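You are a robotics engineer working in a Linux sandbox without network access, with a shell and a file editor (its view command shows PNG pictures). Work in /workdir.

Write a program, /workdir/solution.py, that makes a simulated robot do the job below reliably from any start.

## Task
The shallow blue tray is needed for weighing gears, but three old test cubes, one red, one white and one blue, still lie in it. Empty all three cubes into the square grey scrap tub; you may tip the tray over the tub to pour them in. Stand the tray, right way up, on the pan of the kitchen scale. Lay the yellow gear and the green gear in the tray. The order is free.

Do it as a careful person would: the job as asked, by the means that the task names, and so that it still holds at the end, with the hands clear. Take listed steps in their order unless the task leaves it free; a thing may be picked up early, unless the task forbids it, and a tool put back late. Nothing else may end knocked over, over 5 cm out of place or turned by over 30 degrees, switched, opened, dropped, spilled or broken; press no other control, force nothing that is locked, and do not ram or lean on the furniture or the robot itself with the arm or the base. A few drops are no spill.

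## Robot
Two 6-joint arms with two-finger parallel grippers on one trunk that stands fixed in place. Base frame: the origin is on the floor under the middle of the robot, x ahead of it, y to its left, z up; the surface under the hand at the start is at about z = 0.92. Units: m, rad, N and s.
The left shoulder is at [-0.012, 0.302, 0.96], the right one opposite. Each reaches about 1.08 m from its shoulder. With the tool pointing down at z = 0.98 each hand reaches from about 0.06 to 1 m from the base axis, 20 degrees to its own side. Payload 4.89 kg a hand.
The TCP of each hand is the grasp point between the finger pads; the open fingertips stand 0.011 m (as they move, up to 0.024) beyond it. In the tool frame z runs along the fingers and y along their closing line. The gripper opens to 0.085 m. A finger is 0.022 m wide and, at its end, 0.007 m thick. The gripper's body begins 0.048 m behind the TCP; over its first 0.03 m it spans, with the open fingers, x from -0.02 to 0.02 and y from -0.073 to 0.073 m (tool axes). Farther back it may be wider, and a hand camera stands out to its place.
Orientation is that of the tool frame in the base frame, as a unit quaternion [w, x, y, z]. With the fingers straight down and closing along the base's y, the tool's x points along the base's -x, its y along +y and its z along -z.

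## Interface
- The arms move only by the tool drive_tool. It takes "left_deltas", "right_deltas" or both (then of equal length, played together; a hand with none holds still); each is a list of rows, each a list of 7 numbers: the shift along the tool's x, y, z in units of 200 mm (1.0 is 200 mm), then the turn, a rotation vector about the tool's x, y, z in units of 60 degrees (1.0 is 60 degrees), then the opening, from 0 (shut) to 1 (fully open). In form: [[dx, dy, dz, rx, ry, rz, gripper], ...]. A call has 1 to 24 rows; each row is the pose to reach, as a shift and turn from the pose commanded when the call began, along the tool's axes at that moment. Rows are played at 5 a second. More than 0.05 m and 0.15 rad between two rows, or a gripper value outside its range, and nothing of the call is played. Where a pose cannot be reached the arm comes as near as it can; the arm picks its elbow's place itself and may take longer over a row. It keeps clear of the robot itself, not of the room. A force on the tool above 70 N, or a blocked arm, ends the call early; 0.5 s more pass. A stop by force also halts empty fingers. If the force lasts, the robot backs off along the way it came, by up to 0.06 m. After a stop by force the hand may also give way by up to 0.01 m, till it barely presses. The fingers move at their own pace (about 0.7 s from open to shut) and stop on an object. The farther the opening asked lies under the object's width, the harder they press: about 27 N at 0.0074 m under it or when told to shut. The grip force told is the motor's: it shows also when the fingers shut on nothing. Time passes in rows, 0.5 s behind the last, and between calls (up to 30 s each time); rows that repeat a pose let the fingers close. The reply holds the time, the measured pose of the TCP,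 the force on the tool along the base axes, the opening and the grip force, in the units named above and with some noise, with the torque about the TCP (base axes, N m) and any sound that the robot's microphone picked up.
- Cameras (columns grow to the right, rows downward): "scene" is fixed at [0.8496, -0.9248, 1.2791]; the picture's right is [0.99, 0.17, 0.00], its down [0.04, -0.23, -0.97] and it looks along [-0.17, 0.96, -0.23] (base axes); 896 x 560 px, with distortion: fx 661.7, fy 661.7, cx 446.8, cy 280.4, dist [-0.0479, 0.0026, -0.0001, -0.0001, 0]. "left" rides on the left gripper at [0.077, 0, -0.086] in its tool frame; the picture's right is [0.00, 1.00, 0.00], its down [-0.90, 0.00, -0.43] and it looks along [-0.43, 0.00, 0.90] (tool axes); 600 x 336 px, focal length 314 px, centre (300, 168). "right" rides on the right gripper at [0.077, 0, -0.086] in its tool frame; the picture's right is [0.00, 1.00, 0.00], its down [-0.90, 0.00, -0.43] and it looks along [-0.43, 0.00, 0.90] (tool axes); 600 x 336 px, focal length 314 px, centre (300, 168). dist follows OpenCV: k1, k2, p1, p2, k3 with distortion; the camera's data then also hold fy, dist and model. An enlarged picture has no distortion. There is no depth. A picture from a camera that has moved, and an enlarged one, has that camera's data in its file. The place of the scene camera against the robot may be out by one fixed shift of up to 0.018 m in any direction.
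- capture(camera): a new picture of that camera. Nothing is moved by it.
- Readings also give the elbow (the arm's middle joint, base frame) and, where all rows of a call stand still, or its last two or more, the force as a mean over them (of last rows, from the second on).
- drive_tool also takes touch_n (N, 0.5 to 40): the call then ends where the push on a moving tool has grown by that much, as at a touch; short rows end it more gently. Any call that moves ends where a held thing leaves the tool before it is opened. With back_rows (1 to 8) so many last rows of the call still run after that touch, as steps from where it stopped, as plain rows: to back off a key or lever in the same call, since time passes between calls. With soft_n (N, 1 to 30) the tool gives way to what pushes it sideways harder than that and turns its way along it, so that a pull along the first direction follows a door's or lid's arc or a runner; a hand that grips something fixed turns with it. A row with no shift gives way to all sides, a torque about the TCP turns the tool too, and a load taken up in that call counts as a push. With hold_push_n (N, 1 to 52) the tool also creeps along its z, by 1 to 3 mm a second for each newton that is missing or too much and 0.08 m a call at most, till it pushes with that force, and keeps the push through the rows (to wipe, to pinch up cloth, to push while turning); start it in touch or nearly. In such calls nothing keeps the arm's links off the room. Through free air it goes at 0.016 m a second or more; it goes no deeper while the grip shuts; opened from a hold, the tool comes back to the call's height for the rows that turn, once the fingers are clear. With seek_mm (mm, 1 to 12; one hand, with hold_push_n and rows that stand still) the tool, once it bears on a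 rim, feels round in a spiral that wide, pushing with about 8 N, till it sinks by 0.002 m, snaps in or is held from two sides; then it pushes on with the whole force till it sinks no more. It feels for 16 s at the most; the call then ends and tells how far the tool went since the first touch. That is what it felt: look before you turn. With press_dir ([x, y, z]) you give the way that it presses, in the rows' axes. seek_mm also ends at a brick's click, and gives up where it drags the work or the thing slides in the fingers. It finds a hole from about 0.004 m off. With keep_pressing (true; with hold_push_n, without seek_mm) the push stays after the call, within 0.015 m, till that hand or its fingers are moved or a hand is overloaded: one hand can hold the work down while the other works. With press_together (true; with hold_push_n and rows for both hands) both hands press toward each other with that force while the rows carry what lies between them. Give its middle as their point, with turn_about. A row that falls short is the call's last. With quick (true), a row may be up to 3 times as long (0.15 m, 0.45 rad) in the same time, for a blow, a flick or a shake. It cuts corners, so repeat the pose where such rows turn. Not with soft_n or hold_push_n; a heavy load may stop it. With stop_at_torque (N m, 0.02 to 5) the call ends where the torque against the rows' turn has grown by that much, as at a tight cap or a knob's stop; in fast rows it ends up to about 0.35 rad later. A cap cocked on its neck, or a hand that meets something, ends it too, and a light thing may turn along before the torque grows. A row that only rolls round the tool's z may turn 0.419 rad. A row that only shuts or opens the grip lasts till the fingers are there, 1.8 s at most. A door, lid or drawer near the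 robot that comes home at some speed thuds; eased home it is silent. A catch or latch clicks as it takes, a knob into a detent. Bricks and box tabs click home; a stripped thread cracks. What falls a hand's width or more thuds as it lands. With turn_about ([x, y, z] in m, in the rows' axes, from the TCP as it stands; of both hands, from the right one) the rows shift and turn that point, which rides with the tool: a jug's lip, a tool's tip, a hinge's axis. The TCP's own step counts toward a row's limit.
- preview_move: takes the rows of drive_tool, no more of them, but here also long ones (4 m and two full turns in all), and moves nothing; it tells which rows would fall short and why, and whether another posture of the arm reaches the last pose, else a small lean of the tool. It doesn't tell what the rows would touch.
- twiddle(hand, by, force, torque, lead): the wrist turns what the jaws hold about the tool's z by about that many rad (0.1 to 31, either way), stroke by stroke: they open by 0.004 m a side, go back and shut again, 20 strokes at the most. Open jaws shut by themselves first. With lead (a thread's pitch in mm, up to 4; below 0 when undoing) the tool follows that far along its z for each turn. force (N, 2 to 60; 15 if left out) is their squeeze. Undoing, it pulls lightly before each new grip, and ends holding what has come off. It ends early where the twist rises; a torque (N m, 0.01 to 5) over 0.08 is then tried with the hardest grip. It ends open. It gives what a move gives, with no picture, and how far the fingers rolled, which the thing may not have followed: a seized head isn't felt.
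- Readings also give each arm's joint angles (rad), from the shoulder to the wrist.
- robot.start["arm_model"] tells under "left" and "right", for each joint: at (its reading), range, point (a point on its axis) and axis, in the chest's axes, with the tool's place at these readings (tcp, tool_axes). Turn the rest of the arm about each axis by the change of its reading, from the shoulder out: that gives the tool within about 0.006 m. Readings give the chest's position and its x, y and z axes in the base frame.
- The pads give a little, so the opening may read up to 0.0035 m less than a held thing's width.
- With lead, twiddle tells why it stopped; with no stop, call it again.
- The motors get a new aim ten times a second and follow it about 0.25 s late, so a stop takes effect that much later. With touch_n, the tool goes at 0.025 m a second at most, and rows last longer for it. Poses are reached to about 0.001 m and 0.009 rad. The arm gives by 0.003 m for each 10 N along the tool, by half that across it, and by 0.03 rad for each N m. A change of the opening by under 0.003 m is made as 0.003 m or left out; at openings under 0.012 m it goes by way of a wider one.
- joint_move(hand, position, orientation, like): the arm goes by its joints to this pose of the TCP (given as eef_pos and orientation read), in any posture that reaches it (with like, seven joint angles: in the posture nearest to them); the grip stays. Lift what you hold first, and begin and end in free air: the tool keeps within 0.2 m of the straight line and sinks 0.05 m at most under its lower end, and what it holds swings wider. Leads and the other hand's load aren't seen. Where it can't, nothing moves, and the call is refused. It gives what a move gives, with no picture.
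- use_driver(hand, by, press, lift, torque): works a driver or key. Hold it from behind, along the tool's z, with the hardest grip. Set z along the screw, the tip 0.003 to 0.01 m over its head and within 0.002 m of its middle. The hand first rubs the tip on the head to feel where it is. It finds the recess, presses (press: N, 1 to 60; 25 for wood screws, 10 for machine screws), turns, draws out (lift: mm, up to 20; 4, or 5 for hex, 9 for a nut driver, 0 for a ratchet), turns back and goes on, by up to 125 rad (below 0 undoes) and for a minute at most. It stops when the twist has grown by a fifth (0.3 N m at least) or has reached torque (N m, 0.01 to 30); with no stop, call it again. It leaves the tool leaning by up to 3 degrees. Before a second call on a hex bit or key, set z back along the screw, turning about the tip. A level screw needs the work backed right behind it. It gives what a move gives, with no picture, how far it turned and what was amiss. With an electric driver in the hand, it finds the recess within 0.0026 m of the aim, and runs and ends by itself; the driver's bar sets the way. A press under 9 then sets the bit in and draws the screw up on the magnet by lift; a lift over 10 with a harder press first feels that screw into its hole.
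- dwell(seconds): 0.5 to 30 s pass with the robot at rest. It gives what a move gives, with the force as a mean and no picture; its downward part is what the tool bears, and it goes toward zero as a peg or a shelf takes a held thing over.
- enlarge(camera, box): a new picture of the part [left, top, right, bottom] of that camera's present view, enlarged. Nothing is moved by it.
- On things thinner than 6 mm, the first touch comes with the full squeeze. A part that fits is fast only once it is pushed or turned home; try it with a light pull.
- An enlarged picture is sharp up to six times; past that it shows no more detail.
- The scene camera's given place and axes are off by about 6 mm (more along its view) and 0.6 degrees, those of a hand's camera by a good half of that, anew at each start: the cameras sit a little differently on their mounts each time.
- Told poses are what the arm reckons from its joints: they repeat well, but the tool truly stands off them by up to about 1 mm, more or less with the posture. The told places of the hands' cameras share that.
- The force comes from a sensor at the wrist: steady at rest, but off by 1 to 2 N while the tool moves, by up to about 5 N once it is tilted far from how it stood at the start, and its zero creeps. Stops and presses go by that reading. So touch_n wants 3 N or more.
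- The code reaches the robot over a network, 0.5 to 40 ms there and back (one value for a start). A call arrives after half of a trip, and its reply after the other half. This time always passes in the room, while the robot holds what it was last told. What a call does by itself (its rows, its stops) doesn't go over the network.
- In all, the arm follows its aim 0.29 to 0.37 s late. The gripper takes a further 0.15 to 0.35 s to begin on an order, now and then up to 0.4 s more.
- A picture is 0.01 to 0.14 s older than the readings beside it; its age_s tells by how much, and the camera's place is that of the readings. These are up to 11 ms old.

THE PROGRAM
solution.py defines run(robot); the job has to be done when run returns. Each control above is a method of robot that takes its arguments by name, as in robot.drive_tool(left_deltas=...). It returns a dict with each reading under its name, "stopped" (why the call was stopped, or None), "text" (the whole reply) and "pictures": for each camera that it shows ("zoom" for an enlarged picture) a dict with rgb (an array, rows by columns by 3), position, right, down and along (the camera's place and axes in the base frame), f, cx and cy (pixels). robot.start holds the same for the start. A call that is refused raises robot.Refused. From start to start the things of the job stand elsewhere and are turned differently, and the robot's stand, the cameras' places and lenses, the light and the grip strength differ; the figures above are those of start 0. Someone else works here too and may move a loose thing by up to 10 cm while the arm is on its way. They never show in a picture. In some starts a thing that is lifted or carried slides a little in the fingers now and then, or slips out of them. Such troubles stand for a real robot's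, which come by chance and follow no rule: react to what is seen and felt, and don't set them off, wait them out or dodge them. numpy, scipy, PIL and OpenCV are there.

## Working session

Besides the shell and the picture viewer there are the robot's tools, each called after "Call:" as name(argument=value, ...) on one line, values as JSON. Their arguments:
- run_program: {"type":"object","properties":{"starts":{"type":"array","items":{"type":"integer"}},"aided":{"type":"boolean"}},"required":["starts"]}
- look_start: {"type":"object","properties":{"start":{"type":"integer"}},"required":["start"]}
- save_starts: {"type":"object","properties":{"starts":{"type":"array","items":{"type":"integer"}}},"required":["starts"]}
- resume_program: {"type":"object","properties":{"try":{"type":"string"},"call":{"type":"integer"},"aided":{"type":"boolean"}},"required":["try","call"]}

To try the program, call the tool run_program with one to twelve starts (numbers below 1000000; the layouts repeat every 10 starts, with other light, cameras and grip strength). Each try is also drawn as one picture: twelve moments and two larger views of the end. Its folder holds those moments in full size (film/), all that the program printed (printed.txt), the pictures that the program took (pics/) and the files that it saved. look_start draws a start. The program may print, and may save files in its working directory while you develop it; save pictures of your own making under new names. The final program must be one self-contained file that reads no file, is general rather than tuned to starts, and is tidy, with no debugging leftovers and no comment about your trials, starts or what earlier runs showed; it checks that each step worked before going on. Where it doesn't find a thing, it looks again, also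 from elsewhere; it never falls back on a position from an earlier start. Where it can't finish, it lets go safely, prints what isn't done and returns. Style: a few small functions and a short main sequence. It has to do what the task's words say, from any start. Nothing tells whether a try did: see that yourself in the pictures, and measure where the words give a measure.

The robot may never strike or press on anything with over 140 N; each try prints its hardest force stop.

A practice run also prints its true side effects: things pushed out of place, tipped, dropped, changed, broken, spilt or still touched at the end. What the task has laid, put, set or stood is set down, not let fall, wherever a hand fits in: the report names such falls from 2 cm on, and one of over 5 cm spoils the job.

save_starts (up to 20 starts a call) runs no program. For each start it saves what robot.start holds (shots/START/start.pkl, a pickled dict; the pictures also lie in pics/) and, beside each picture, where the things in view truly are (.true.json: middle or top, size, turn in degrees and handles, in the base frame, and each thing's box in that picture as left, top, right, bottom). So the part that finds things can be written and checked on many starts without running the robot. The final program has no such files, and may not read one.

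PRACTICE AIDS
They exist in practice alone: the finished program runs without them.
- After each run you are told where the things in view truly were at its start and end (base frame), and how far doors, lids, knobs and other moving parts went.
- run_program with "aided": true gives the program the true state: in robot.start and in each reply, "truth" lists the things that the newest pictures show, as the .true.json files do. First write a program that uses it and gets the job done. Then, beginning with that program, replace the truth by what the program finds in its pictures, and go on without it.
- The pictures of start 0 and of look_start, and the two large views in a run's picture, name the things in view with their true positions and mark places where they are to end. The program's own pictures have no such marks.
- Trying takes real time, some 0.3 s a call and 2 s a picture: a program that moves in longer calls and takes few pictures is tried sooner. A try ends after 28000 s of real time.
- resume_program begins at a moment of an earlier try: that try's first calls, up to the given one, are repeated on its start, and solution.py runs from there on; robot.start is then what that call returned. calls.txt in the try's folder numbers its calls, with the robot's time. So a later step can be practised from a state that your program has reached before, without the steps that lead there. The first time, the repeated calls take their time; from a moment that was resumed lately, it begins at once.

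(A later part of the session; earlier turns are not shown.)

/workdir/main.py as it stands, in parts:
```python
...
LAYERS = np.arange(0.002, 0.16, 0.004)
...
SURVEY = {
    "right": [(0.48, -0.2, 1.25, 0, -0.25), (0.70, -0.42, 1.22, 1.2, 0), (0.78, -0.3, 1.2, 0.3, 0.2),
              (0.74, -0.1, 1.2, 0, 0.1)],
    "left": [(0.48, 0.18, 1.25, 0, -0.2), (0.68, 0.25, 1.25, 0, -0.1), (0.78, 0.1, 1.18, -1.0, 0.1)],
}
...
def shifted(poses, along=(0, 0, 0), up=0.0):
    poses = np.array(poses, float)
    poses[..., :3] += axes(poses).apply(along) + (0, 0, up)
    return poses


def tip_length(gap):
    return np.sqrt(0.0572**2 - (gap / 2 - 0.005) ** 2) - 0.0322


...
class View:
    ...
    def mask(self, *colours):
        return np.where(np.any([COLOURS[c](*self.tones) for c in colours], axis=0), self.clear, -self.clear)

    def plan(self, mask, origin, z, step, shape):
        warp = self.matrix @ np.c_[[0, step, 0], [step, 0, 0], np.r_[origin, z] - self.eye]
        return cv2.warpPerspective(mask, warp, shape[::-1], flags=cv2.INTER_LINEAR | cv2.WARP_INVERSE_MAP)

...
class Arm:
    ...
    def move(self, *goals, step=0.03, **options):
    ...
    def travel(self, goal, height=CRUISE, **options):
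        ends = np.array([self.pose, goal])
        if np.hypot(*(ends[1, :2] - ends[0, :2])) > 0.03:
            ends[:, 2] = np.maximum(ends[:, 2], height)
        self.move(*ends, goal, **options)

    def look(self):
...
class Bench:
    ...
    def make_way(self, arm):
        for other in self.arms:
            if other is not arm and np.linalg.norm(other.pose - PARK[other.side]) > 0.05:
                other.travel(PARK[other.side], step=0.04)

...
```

```bash
cd /workdir; cat dbg.py; cat lg.py; cat pics.py; ls runs; ls runs/004_start0 | head -30
```

```text
# ---- debug wrapper ----
import json as _json, pickle as _pickle, time as _time
_run = run
_log = open('log.txt', 'w')
def _p(*a): print(*a, file=_log, flush=True)
class _Robot:
    def __init__(s, r): s.r, s.start, s.Refused, s.n, s.prev = r, r.start, r.Refused, 0, {}
    def __getattr__(s, name):
        def call(**kw):
            s.n += 1; r = getattr(s.r, name)(**kw)
            if name == 'drive_tool':
                side = 'left' if 'left_deltas' in kw else 'right'; rows = kw[side + '_deltas']
                _p(f"#{s.n} t{r['t']} {side[0]} rows{len(rows)} g{rows[-1][6]:.2f}", 'touch' if 'touch_n' in kw else '', r[side+'_eef_pos'], 'q', [r[side+'_joint angles'][i] for i in (3,6)], 'gap', r[side+'_finger_gap'], 'F', r[side+'_wrist_force'], 'STOP:' + r['stopped'] if r['stopped'] else '',
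                   *[f'{k}={v}' for k, v in r.items() if not k.startswith(('left', 'right', 'chest')) and k not in ('t', 'text', 'stopped', 'truth', 'pictures') or 'short' in k])
            else:
                th = r.get('truth') or []
                th = th['things'] if isinstance(th, dict) else th
                s.truth = th
                _p(f"#{s.n} {name} {kw}", ' '.join(f"{t['name'].split()[-1]}{t['size'][0] if t['name']=='gear' else ''}({t['centre'][0]},{t['centre'][1]},{t['centre'][2]},{t['yaw']:.0f}{',TILT%s'%t['tilt'] if t.get('tilt') else ''})" for t in th if 'centre' in t and 'size' in t and t['name'] in ('gear','test cube','parts tray','scrap tub','kitchen scale')))
            return r
        return call
_views = []
def _wrap(cls, name, after):
    f = getattr(cls, name)
    def g(self, *a, **k):
        r = f(self, *a, **k); after(self, r, *a, **k); return r
    setattr(cls, name, g)
_hits = []
_wrap(View, 'detect', lambda s, r, thing, *a, **k: _hits.append(np.round(r, 4)))
def _spot(s, r, thing, views, *a, **k):
    _p('   spot', thing.name, r, max(_hits, key=lambda h: h[0]) if _hits else None, 'views', len(views), 'foot', round(thing.foot, 4)); _hits.clear()
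_wrap(Bench, 'spot', _spot)
_wrap(Bench, 'choose', lambda s, r, *a, **k: (_p('   choose', r[0].side, r[1].round(3), {k: round(float(v), 4) for k, v in getattr(s, 'note', {}).items()}), np.save(f'heights_{s.arms[0].robot.n}.npy', (s.heights*1000).astype(np.uint8))))
_wrap(Bench, 'calibrate', lambda s, r, arm, *a: (_p('   calib', arm.side, arm.camera_shift.round(4), _hits), _hits.clear()))
def _view(s, r, pic, arm, hidden):
    _views.append(dict(n=arm.robot.n, pic={k: v for k, v in pic.items() if k != 'rgb'}, side=arm.side, reading={k: v for k, v in arm.reading.items() if k not in ('pictures', 'truth', 'text')}, shift=arm.camera_shift.copy(), hidden=hidden, truth=getattr(arm.robot, 'truth', None), load=arm.load and arm.load.name))
_wrap(View, '__init__', _view)
def run(robot):
    np.set_printoptions(suppress=True, linewidth=200)
    try: _run(_Robot(robot))
    finally: _pickle.dump(_views, open('views.pkl', 'wb'))
import sys,re
# compact log: only changes of truth, choose/spot lines, stops, grips
run=sys.argv[1]; lo=int(sys.argv[2]) if len(sys.argv)>2 else 0; hi=int(sys.argv[3]) if len(sys.argv)>3 else 9999; full=len(sys.argv)>4
n=0; seen=set()
for l in open(f'runs/{run}/log.txt'):
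    l=l.rstrip(); m=re.match(r'#(\d+)',l)
    if m: n=int(m.group(1))
    if ' capture ' in l:
        items=re.findall(r'\S+\([^)]*\)',l); new=[i for i in items if i not in seen]; seen|=set(items)
        l=f'#{n} pic '+' '.join(new)
        if not new and not full: continue
    elif m:
        if not full and not('STOP' in l or 'heard' in l or 'short' in l): continue
        l=re.sub(r' q \[[^]]*\]','',l)
    elif 'views' in l and 'views 1 ' not in l and not full and 'True' in l: continue
    l=re.sub(r"'",'',l); l=re.sub(r' +',' ',l).replace('0.','.')
    if lo<=n<=hi: print(l[:260])
import sys,pickle,cv2,glob,numpy as np
run=sys.argv[1]; ns=[int(a) for a in sys.argv[2:]]
vs=pickle.load(open(f'runs/{run}/views.pkl','rb')); fs=sorted(f for f in glob.glob(f'runs/{run}/pics/*.png') if '/000_' not in f)
assert len(fs)==len(vs),(len(fs),len(vs))
ims=[]
for n in ns:
    i=[v['n'] for v in vs].index(n); v=vs[i]; im=cv2.imread(fs[i]); p=v['pic']
    from scipy.spatial.transform import Rotation as R
    eye=p['position']+R.from_quat(np.roll(v['reading'][v['side']+'_orientation'],-1)).apply(v['shift'])
    for c in v['hidden']:
        d=c-eye; px=np.c_[p['cx']+p['f']*(d@p['right'])/(d@p['along']),p['cy']+p['f']*(d@p['down'])/(d@p['along'])]
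        cv2.polylines(im,[cv2.convexHull(px.astype(np.int32))],True,(255,0,255),1)
    cv2.putText(im,str(n),(5,20),0,.7,(0,0,255),2); ims.append(im)
while len(ims)%3: ims.append(ims[0]*0)
cv2.imwrite('v/h.png',np.vstack([np.hstack(ims[i:i+3]) for i in range(0,len(ims),3)]))
002_start0
003_start0
003_start1
003_start11
003_start16
003_start2
003_start3
003_start4
003_start5
003_start6
003_start7
003_start8
003_start9
004_start0
calls.txt
film
film.png
heights_112.npy
heights_119.npy
heights_128.npy
heights_154.npy
heights_161.npy
heights_184.npy
heights_191.npy
heights_200.npy
heights_207.npy
heights_231.npy
heights_253.npy
heights_27.npy
heights_33.npy
heights_36.npy
heights_39.npy
heights_42.npy
heights_51.npy
heights_58.npy
heights_69.npy
heights_75.npy
heights_78.npy
heights_80.npy
heights_82.npy
heights_90.npy
log.txt
pics
printed.txt
```

View /workdir/runs/004_start0/film.png

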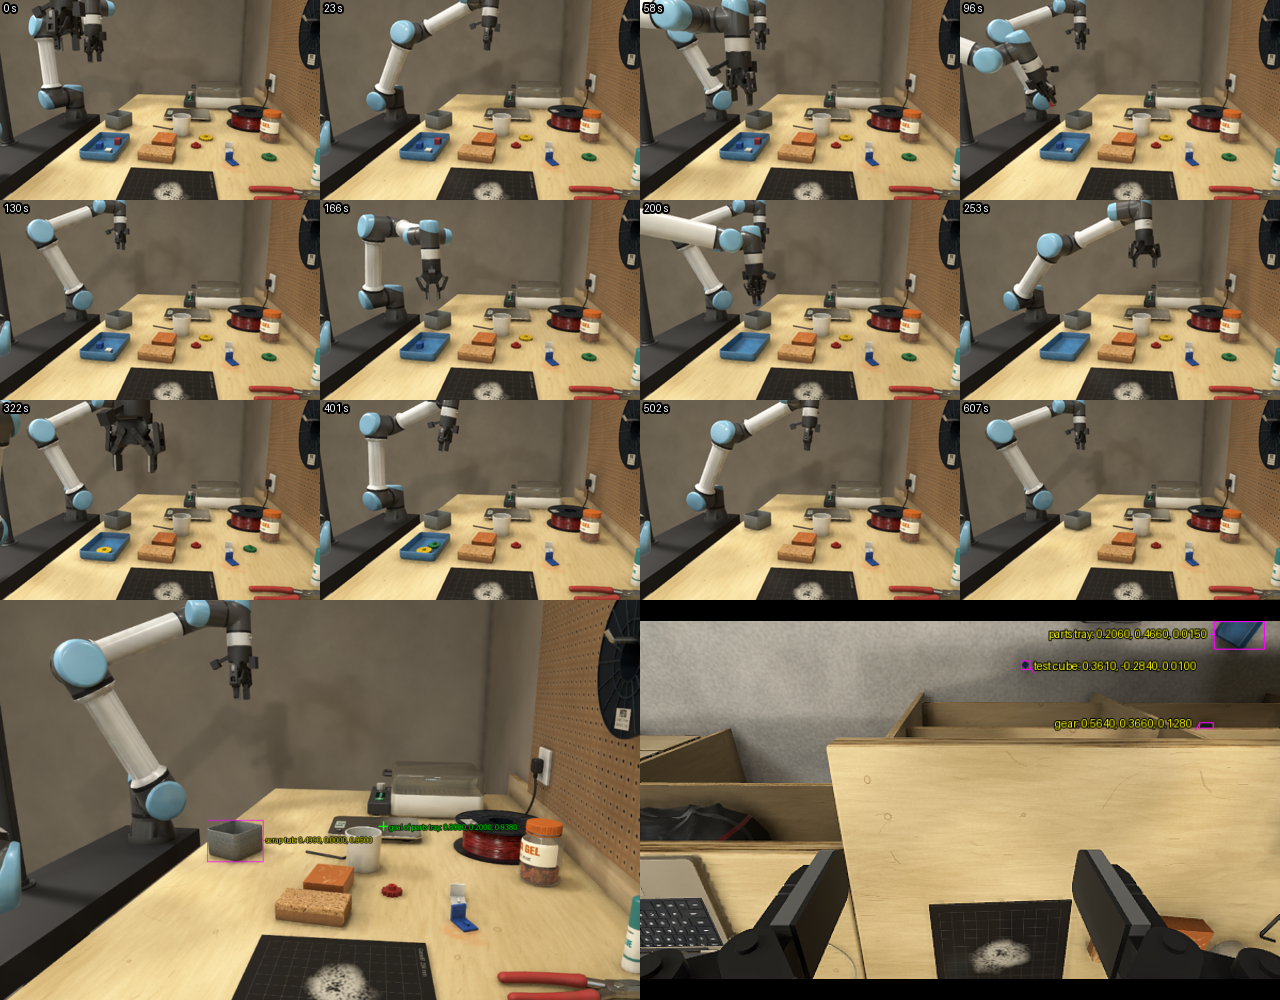

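```bash
cd /workdir; python lg.py 004_start0 0 140; python -c "
import pickle
v=pickle.load(open('runs/004_start0/views.pkl','rb'))
print([(x['n'],x['side'][0],x['load']) for x in v])
import json
print(json.dumps(v[0]['truth'])[:3000])
"
```

```text
#3 pic cube(.565,-.185,.934,-90) tub(.503,.004,.95,157) cube(.515,-.23,.934,-90) cube(.565,-.275,.934,-90) tray(.54,-.23,.935,-90) gear.052(.875,-.083,.928,-19) gear.044(1.068,-.216,.928,69)
#5 pic gear.036(.84,-.16,.928,-90)
#12 pic scale(.79,.2,.929,-88)
 calib left [-.0033 .0014 -. ] [array([.846 , .5005, .0059, 1.17 ]), array([ .9311, .5033, -.0007, 1.1525])]
 calib right [-.0038 -.0001 -. ] [array([ .8071, .5402, -.2292, 1.56 ]), array([ .8215, .54 , -.2367, 1.56 ])]
 choose right [ .563 -.192 .956 -1.546 -.45 ] {value: -2.2384, space: .0025, ball: 1.0, excess: -.3357, roll: -1.5184}
 spot red cube True [ .9269 .5648 -.1865 .0253] views 1 foot .924
 choose right [ .5 .019 .978 .385 -.454] {value: -3.0235, space: -.0044, ball: 11.0, excess: -.1175, roll: -.1401}
#36 pic cube(.493,.017,1.025,22,TILT1) cube(.516,-.23,.934,-90) cube(.566,-.275,.934,-90) tray(.541,-.23,.935,-90)
 spot tub False [.5871 .5054 .0047 1.17 ] views 1 foot .92
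 spot tub True [ .7582 .3755 -.0379 .0175] views 1 foot .92
 choose right [ .384 -.029 .978 -2.339 -.454] {value: -6.3845, space: -.0137, ball: 16.0, excess: -.443, roll: -2.9222}
#39 pic cube(.389,-.024,1.025,-134,TILT1)
 spot tub False [ .2804 .3567 -.0123 .1553] views 1 foot .92
 spot tub True [.8599 .4981 .0047 1.17 ] views 1 foot .92
 choose right [ .496 .023 .978 .385 -.456] {value: -3.1284, space: -.0044, ball: 11.0, excess: -.1169, roll: -.1464}
#42 pic cube(.491,.022,1.025,22)
 spot tub False [.5418 .5049 .0054 1.17 ] views 1 foot .92
 spot tub True [ .7553 .3748 -.0367 .0175] views 1 foot .92
 choose right [ .384 -.027 .978 -2.339 -.457] {value: -7.6379, space: -.0166, ball: 16.0, excess: -.4435, roll: -2.9255}
#45 pic cube(.387,-.023,1.025,-134)
 spot tub False [ .2808 .3567 -.0111 .1553] views 1 foot .92
 spot tub True [.8595 .4988 .0054 1.1525] views 1 foot .92
#51 pic cube(.512,.02,.946,-132)
 choose left [ .561 -.278 .954 -3.152 . ] {value: -1.5043, space: .0045, ball: 22.0, excess: -.0133, roll: -2.3613}
 spot white cube True [ .9709 .5629 -.2766 .0253] views 1 foot .924
 choose left [ .487 -.009 .976 1.938 . ] {value: -5.3136, space: -.0105, ball: 18.0, excess: -.2393, roll: 2.5023}
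#63 pic cube(.488,-.012,1.025,-159)
 spot tub True [.7619 .5007 .0014 1.17 ] views 1 foot .92
#69 pic cube(.508,.018,.946,-134) tub(.499,.0,.95,157) cube(.478,-.015,.934,171,TILT90)
 choose right [ .517 -.234 .954 -.054 -.05 ] {value: -.811, space: .0083, ball: 22.0, excess: -.3362, roll: -.1609}
 spot blue cube True [ .9173 .5167 -.2306 .0253] views 1 foot .924
 choose right [ .518 -.001 .976 1.955 -.052] {value: -2.8702, space: -.0031, ball: 4.0, excess: -.2211, roll: 1.4111}
#78 pic cube(.519,-.001,1.026,22,TILT1)
 spot tub False [.5486 .4993 .0007 1.2398] views 1 foot .92
 spot tub True [.7425 .3821 .0148 .6325] views 1 foot .92
 choose right [ .397 .004 .976 .633 -.046] {value: -4.9892, space: -.0064, ball: 4.0, excess: -.2835, roll: -.0166}
#80 pic cube(.395,.002,1.026,-53)
 spot tub False [.1607 .3649 .0404 .1047] views 1 foot .92
 spot tub True [.6369 .4833 .0009 1.2825] views 1 foot .92
 choose right [ .501 .001 .976 2.853 -.05 ] {value: -3.1611, space: -.0086, ball: 16.0, excess: -.2431, roll: 2.2987}
#82 pic cube(.502,.001,1.025,74)
 spot tub True [ .7068 .4974 -.0012 1.17 ] views 1 foot .92
 choose right [ .515 -.003 .976 1.955 -.053] {value: -2.838, space: -.0031, ball: 4.0, excess: -.2247, roll: 1.4114}
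#84 pic cube(.515,-.004,1.025,22)
 spot tub False [.5739 .4988 .0009 1.2049] views 1 foot .92
 spot tub True [.7358 .379 .0063 .4947] views 1 foot .92
#87 t211.1 r rows3 g.38 [.3966, .0048, .9751] gap .032 F [-.4, .2, -.1] heard=thud, thud
#90 pic cube(.361,-.284,.01,-33,TILT180)
 choose right [ .872 -.093 .945 -1.745 -.65 ] {value: -1.577, space: .0086, ball: 6.0, excess: -.0842, roll: -1.8638}
 spot yellow gear False [ .3934 .874 -.0833 . ] views 1 foot .92
 spot yellow gear False [ .4079 .7946 -.1167 . ] views 1 foot .92
 choose right [ .869 -.091 .944 2.443 -.1 ] {value: -2.4654, space: -.0014, ball: 7.0, excess: -.0156, roll: 2.1915}
 spot yellow gear True [ .912 .8747 -.0833 . ] views 1 foot .92
 choose right [ .544 -.267 .949 .873 -.099] {value: -1.0519, space: .0087, ball: 7.0, excess: -.3179, roll: .7969}
#122 pic gear.052(.544,-.266,1.024,-109)
 spot tray True [ .7951 .5435 -.2287 1.5775] views 1 foot .92
#124 t289.8 r rows14 g.00 touch [.5428, -.2591, .9485] gap .0512 F [.4, -.4, 1.5] STOP:stopped in row 13 (right hand): the force on the tool changed by as much as was asked; the commanded pose now lies on the rows line, as far along as the tool got stopped in 
#128 pic gear.052(.542,-.259,.932,-109)
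 spot yellow gear True [ .8134 .5428 -.2599 . ] views 1 foot .924
 choose right [ 1.057 -.219 .946 -2.443 -.75 ] {value: -25.4636, space: -.0266, ball: 18.0, excess: -.0134, roll: -2.5495}
#131 pic gear.044(1.062,-.209,.928,69)
 spot green gear True [ .8553 1.0647 -.2147 . ] views 1 foot .92
#135 pic gear.044(1.021,-.162,.928,64)
[(3, 'r', None), (5, 'r', None), (7, 'r', None), (9, 'r', None), (12, 'l', None), (14, 'l', None), (16, 'l', None), (18, 'l', None), (21, 'l', None), (24, 'r', None), (27, 'r', None), (30, 'r', None), (36, 'r', 'red cube'), (39, 'r', 'red cube'), (42, 'r', 'red cube'), (45, 'r', 'red cube'), (51, 'r', None), (55, 'l', None), (63, 'l', 'white cube'), (69, 'l', None), (72, 'r', None), (78, 'r', 'blue cube'), (80, 'r', 'blue cube'), (82, 'r', 'blue cube'), (84, 'r', 'blue cube'), (90, 'r', None), (93, 'r', None), (94, 'r', None), (96, 'l', None), (99, 'r', None), (101, 'r', None), (103, 'r', None), (105, 'r', None), (108, 'l', None), (110, 'l', None), (112, 'l', None), (116, 'r', None), (122, 'r', 'yellow gear'), (128, 'r', None), (131, 'r', None), (135, 'r', None), (137, 'l', None), (141, 'r', None), (143, 'r', None), (145, 'r', None), (147, 'r', None), (150, 'l', None), (152, 'l', None), (154, 'l', None), (158, 'r', None), (165, 'r', 'green gear'), (166, 'r', None), (168, 'l', None), (171, 'r', None), (173, 'r', None), (175, 'r', None), (177, 'r', None), (180, 'l', None), (182, 'l', None), (184, 'l', None), (188, 'r', None), (194, 'r', 'green gear'), (200, 'r', None), (204, 'l', None), (211, 'l', 'tray'), (212, 'r', None), (214, 'l', None), (218, 'r', None), (220, 'r', None), (222, 'r', None), (224, 'r', None), (227, 'l', None), (229, 'l', None), (231, 'l', None), (233, 'l', None), (234, 'r', None), (236, 'l', None), (240, 'r', None), (242, 'r',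 None), (244, 'r', None), (246, 'r', None), (249, 'l', None), (251, 'l', None), (253, 'l', None), (255, 'l', None), (256, 'r', None), (258, 'l', None), (262, 'r', None), (264, 'r', None), (266, 'r', None), (268, 'r', None), (271, 'l', None), (273, 'l', None), (275, 'l', None)]
[{"name": "test cube", "centre": [0.565, -0.185, 0.934], "size": [0.02, 0.02, 0.02], "yaw": -90.0, "tilt": 0, "foot_top_z": [0.924, 0.944]}, {"name": "scrap tub", "centre": [0.503, 0.004, 0.95], "size": [0.09, 0.09, 0.06], "yaw": 157.0, "tilt": 0, "foot_top_z": [0.92, 0.98]}, {"name": "test cube", "centre": [0.515, -0.23, 0.934], "size": [0.02, 0.02, 0.02], "yaw": -90.0, "tilt": 0, "foot_top_z": [0.924, 0.944]}, {"name": "test cube", "centre": [0.565, -0.275, 0.934], "size": [0.02, 0.02, 0.02], "yaw": -90.0, "tilt": 0, "foot_top_z": [0.924, 0.944]}, {"name": "parts tray", "centre": [0.54, -0.23, 0.935], "size": [0.17, 0.12, 0.03], "yaw": -90.0, "tilt": 0, "foot_top_z": [0.92, 0.95]}, {"name": "kitchen scale pan", "top": [0.808, 0.2, 0.938], "size": [0.146, 0.14], "yaw": -88.0}, {"name": "gear", "centre": [0.875, -0.083, 0.928], "size": [0.052, 0.052, 0.016], "yaw": -19.0, "tilt": 0, "foot_top_z": [0.92, 0.936]}, {"name": "parts tray", "top": [0.54, -0.23, 0.924], "size": [0.164, 0.114], "yaw": -90.0}, {"name": "gear", "centre": [1.068, -0.216, 0.928], "size": [0.044, 0.044, 0.016], "yaw": 69.0, "tilt": 0, "foot_top_z": [0.92, 0.936]}, {"name": "support scrap", "centre": [0.504, -0.023, 0.93], "size": [0.024, 0.016, 0.012], "yaw": -171.0, "tilt": 0, "foot_top_z": [0.924, 0.936]}, {"name": "support scrap", "centre": [0.492, 0.011, 0.93], "size": [0.024, 0.016, 0.012], "yaw": 169.0, "tilt": 0, "foot_top_z": [0.924, 0.936]}, {"name": "support scrap", "centre": [0.527, 0.015, 0.93], "size": [0.024, 0.016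, 0.012], "yaw": 149.0, "tilt": 0, "foot_top_z": [0.924, 0.936]}, {"name": "sanding block", "centre": [0.72, -0.26, 0.935], "size": [0.11, 0.062, 0.03], "yaw": -5.0, "tilt": 0, "foot_top_z": [0.92, 0.95]}, {"name": "printed block", "centre": [0.73, -0.16, 0.935], "size": [0.09, 0.07, 0.03], "yaw": -96.0, "tilt": 0, "foot_top_z": [0.92, 0.95]}]
```

```bash
cd /workdir; python pics.py 004_start0 93 116 131 36 122 165 204 211 51; cat tv.py | head -40; nproc
```

```text
from vis import *
import pickle,glob,time,json
def truth(s):
    th=json.load(open(f'shots/{s}/pics/000_scene.true.json'))['things']; o={}
    tray=[x for x in th if x['name']=='parts tray' and 'centre' in x][0]; o['tray']=[*tray['centre'][:2],tray['yaw']]
    for x in th:
        n=x['name']
        if n=='test cube': o[{1:'red',0:'blue',-1:'white'}[round((x['centre'][1]-tray['centre'][1])/.045)]]=[*x['centre'][:2],x['yaw']]
        if n=='gear' and x['size'][0]>.04: o['yellow' if x['size'][0]>.05 else 'green']=[*x['centre'][:2],0]
        if n=='scrap tub': o['tub']=[*x['centre'][:2],x['yaw']]
        if n=='kitchen scale pan': o['scale']=[x['top'][0]-.018,x['top'][1]-.0005,2]
    return o
if __name__=='__main__':
  t0=time.time()
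  for s in (0,1,2,3,4,5,6,7,8,9,11,16):
    vs=pickle.load(open(f'runs/003_start{s}/views.pkl','rb')); T=truth(s)
    V=[View(v['pic'],v['pose'][:3],v['rot'],v['gap']) for v in vs]
    line=f'{s:2d} '
    for th in THINGS:
        R=np.array([detect(v,th) for v in V]); err=R[:,1:3]-T[th.name][:2]; good=np.hypot(*err.T)<.015
        i=R[:,0].argmax(); dy=(np.degrees(R[i,3])-T[th.name][2]+45)%90-45 if th.period else 0
        line+=f'|{th.name[:3]} v{i} {R[i,0]:.2f} ({err[i,0]*1e3:.0f},{err[i,1]*1e3:.0f},{dy:.0f}) f{R[~good,0].max(initial=0):.2f}'.replace('0.','.')
    print(line)
  print(time.time()-t0)
  ims=[v['pic']['rgb'][:,:,::-1].copy() for v in vs]
  for im,v in zip(ims,V):
    im[v.mask('wood')>0]//=3; im[v.clear==0,2]=160
  cv2.imwrite('v/h.png',np.vstack([np.hstack(ims[i:i+3]) for i in range(0,6,3)]))
2
```

View /workdir/v/h.png

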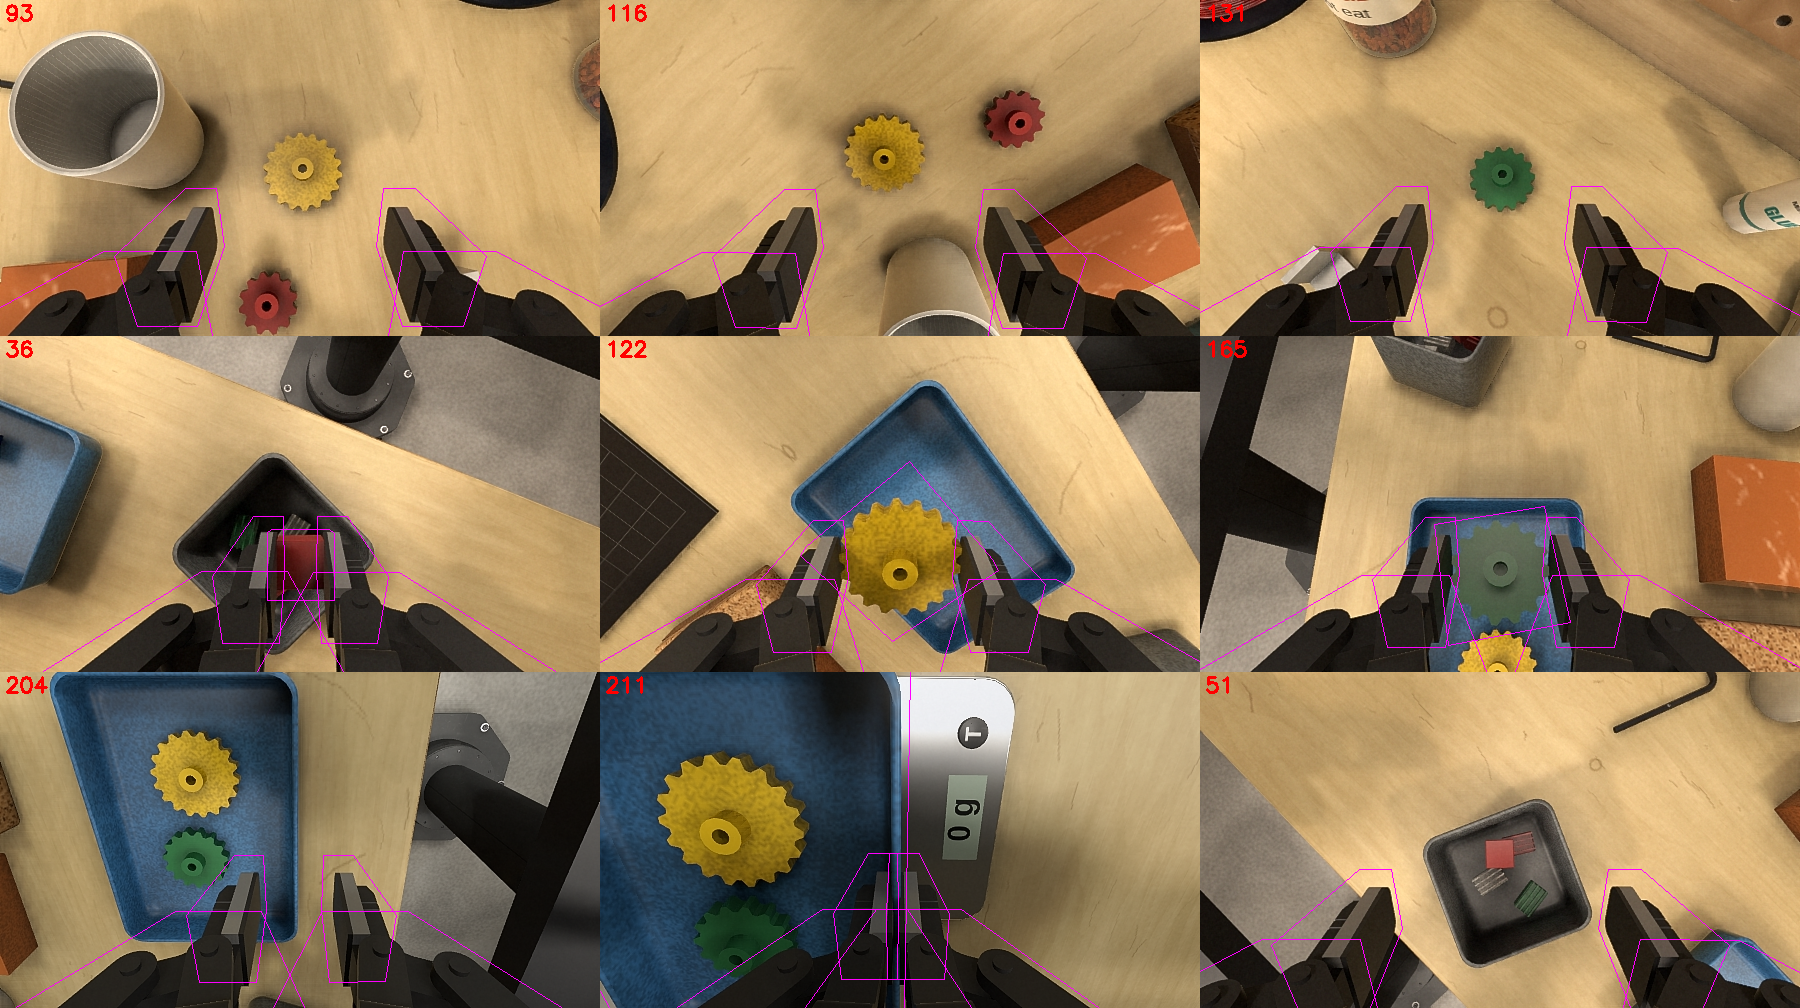

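```bash
cd /workdir; cat > off.py <<'E'
import pickle,glob,cv2,numpy as np,importlib,main as M
from scipy.spatial.transform import Rotation as R
class FA:
    def __init__(s,rot,shift): s.rotation,s.camera_shift=rot,shift
def load(run):
    vs=pickle.load(open(f'runs/{run}/views.pkl','rb')); fs=sorted(f for f in glob.glob(f'runs/{run}/pics/*.png') if '/000_' not in f)
    out={}
    for v,f in zip(vs,fs):
        pic=dict(v['pic'],rgb=cv2.imread(f)[:,:,::-1]); rot=R.from_quat(np.roll(v['reading'][v['side']+'_orientation'],-1))
        V=M.View(pic,FA(rot,v['shift']),v['hidden']); V.rgb=pic['rgb']; V.rec=v; out[v['n']]=V
    return out
def load3(s):
    out=[]
    for v in pickle.load(open(f'runs/003_start{s}/views.pkl','rb')):
        gap=v['gap']; hidden=[]; rot=v['rot'] if isinstance(v['rot'],R) else R.from_matrix(v['rot'])
        for side in (-1, 1):
            for part in (((0.002, -0.003, 0.009), (-0.036, -0.003, 0.016)), ((-0.034, -0.006, 0.02), (-0.07, -0.02, 0.045))):
                hidden.append([(x, side * (gap / 2 + y), M.tip_length(gap) + z) for z, *ys in part for y in ys for x in (-0.014, 0.014)])
        hidden=[v['pose'][:3]+rot.apply(c) for c in hidden]
        V=M.View(v['pic'],FA(rot,np.zeros(3)),hidden); V.rgb=v['pic']['rgb']; out.append(V)
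    return out
E
cat > t1.py <<'E'
from off import *
V=load('004_start0')
def st(n,x,y,r=8):
    print(n,[np.percentile(t[y-r:y+r,x-r:x+r],[10,50,90]).round(2) for t in V[n].tones])
st(93,285,185);st(93,200,60);st(93,450,100);st(116,265,165);st(131,285,190);st(165,280,255);st(122,290,200);st(204,200,85);st(204,200,170);st(165,300,320)
st(36,290,150);st(36,200,215);st(51,330,250)
# wood chroma spread
for n in V:
    v=V[n]; h,c,l=v.tones; m=(abs(h+80)<18)&(l>-1.0)&(v.clear>0)
    if n in (3,5,7,9,12,14,16,18,93,116,131): print(n,np.percentile(c[m],[1,50,90,97,99]).round(2),np.percentile(h[m],[1,10,50,90,99]).round(0))
E
python t1.py
cat > t2.py <<'E'
from off import *
from scipy import ndimage
ims=[]
for s in (0,2,3,5,7,8):
    views=load3(s); masks=[v.mask('wood') for v in views]
    H=np.zeros(M.GRID_SHAPE); solid=np.ones(M.GRID_SHAPE,bool)
    for z in M.LAYERS[::2]:
        votes=np.array([v.plan(m,M.GRID_ORIGIN,M.TABLE+z,M.GRID_STEP,M.GRID_SHAPE) for v,m in zip(views,masks)])
        solid&=(votes.max(0)<0.5)&(np.sum(votes<-0.5,0)>0)
        H[solid]=z+0.004
    H=ndimage.grey_opening(H,size=2)
    ims.append(cv2.resize(cv2.applyColorMap((H/0.16*255).clip(0,255).astype(np.uint8),cv2.COLORMAP_TURBO)[::-1,::-1],None,fx=2,fy=2,interpolation=0))
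cv2.imwrite('v/h.png',np.vstack([np.hstack(ims[i:i+3]) for i in range(0,6,3)]))
E
python t2.py
```

```text
93 [array([-76.67, -76.11, -75.5 ]), array([0.61, 0.64, 0.67]), array([-0.13, -0.05,  0.04])]
93 [array([-68.34, -67.13, -66.03]), array([0.3 , 0.31, 0.32]), array([-0.13, -0.11, -0.09])]
93 [array([-67.35, -66.45, -65.15]), array([0.28, 0.28, 0.29]), array([0.09, 0.1 , 0.12])]
116 [array([-78.84, -77.51, -76.94]), array([0.9 , 0.98, 1.11]), array([-0.67, -0.31, -0.19])]
131 [array([-147.82, -146.75, -144.62]), array([0.62, 0.65, 0.68]), array([-0.61, -0.55, -0.51])]
165 [array([-144.78, -142.79, -141.14]), array([0.24, 0.28, 0.31]), array([-0.6 , -0.53, -0.5 ])]
122 [array([-83.23, -82.73, -82.26]), array([1.54, 1.64, 1.79]), array([-0.32, -0.25, -0.18])]
204 [array([-81.37, -80.79, -80.41]), array([1.1 , 1.16, 1.27]), array([-0.11, -0.04,  0.03])]
204 [array([-153.03, -148.98, -148.65]), array([0.7 , 0.73, 0.84]), array([-0.56, -0.23, -0.2 ])]
165 [array([-79.86, -79.13, -77.82]), array([0.92, 0.99, 1.13]), array([-0.35, -0.15, -0.02])]
36 [array([-69.8 , -45.74, -23.69]), array([0.08, 0.14, 0.22]), array([-2.61, -2.28, -1.84])]
36 [array([-122.22,  -72.49,  -34.06]), array([0.03, 0.16, 0.25]), array([-3.05, -2.37, -1.42])]
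51 [array([-138.98, -112.23,  -71.11]), array([0.03, 0.11, 0.21]), array([-2.35, -2.03, -1.54])]
3 [0.03 0.3  0.35 0.37 0.38] [-78. -69. -67. -65. -63.]
5 [0.07 0.3  0.37 0.4  0.72] [-81. -69. -67. -65. -63.]
7 [0.05 0.31 0.35 0.4  0.86] [-83. -69. -67. -65. -63.]
9 [0.03 0.31 0.34 0.38 0.92] [-82. -69. -67. -65. -62.]
12 [0.21 0.3  0.34 0.35 0.36] [-69. -68. -66. -64. -63.]
14 [0.12 0.31 0.35 0.37 0.39] [-74. -68. -65. -63. -62.]
16 [0.04 0.31 0.35 0.36 0.38] [-80. -68. -67. -65. -63.]
18 [0.02 0.3  0.36 0.38 0.39] [-76. -68. -67. -65. -63.]
93 [0.04 0.3  0.35 0.57 0.78] [-80. -69. -67. -64. -62.]
116 [0.13 0.31 0.35 0.88 1.6 ] [-82. -69. -67. -64. -62.]
131 [0.23 0.31 0.33 0.35 0.36] [-70. -69. -67. -65. -63.]
```

View /workdir/v/h.png

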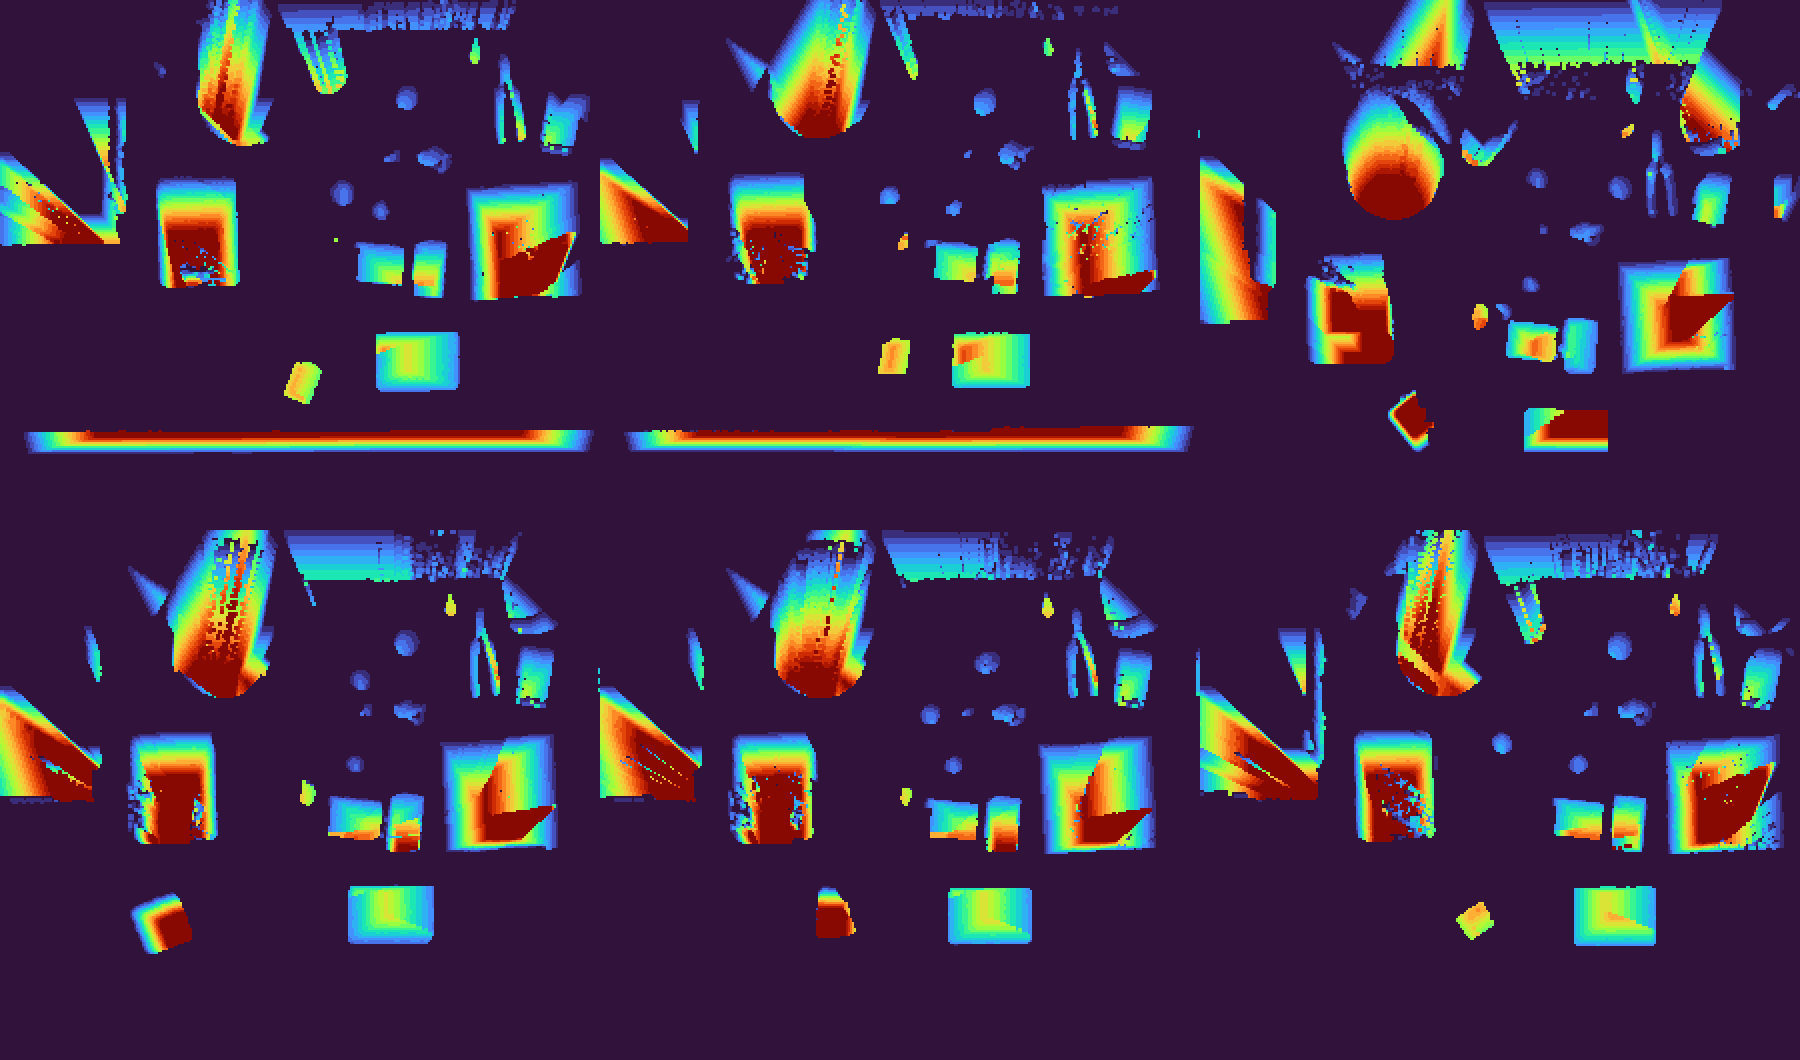

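```bash
cd /workdir; cp main.py main_v1.py; cat > s_run.py <<'E'

def run(robot):
    bench = Bench(robot)
    for arm in bench.arms:
        bench.make_way(arm)
        for pose in SURVEY[arm.side]:
            arm.travel(shifted(pose, (0, -0.02, 0)), step=0.04)
            arm.look()
            arm.move(shifted(pose, (0, 0.02, 0)))
            arm.look()
E
cat main.py s_run.py dbg.py > solution.py
```

```text
(no output)
```

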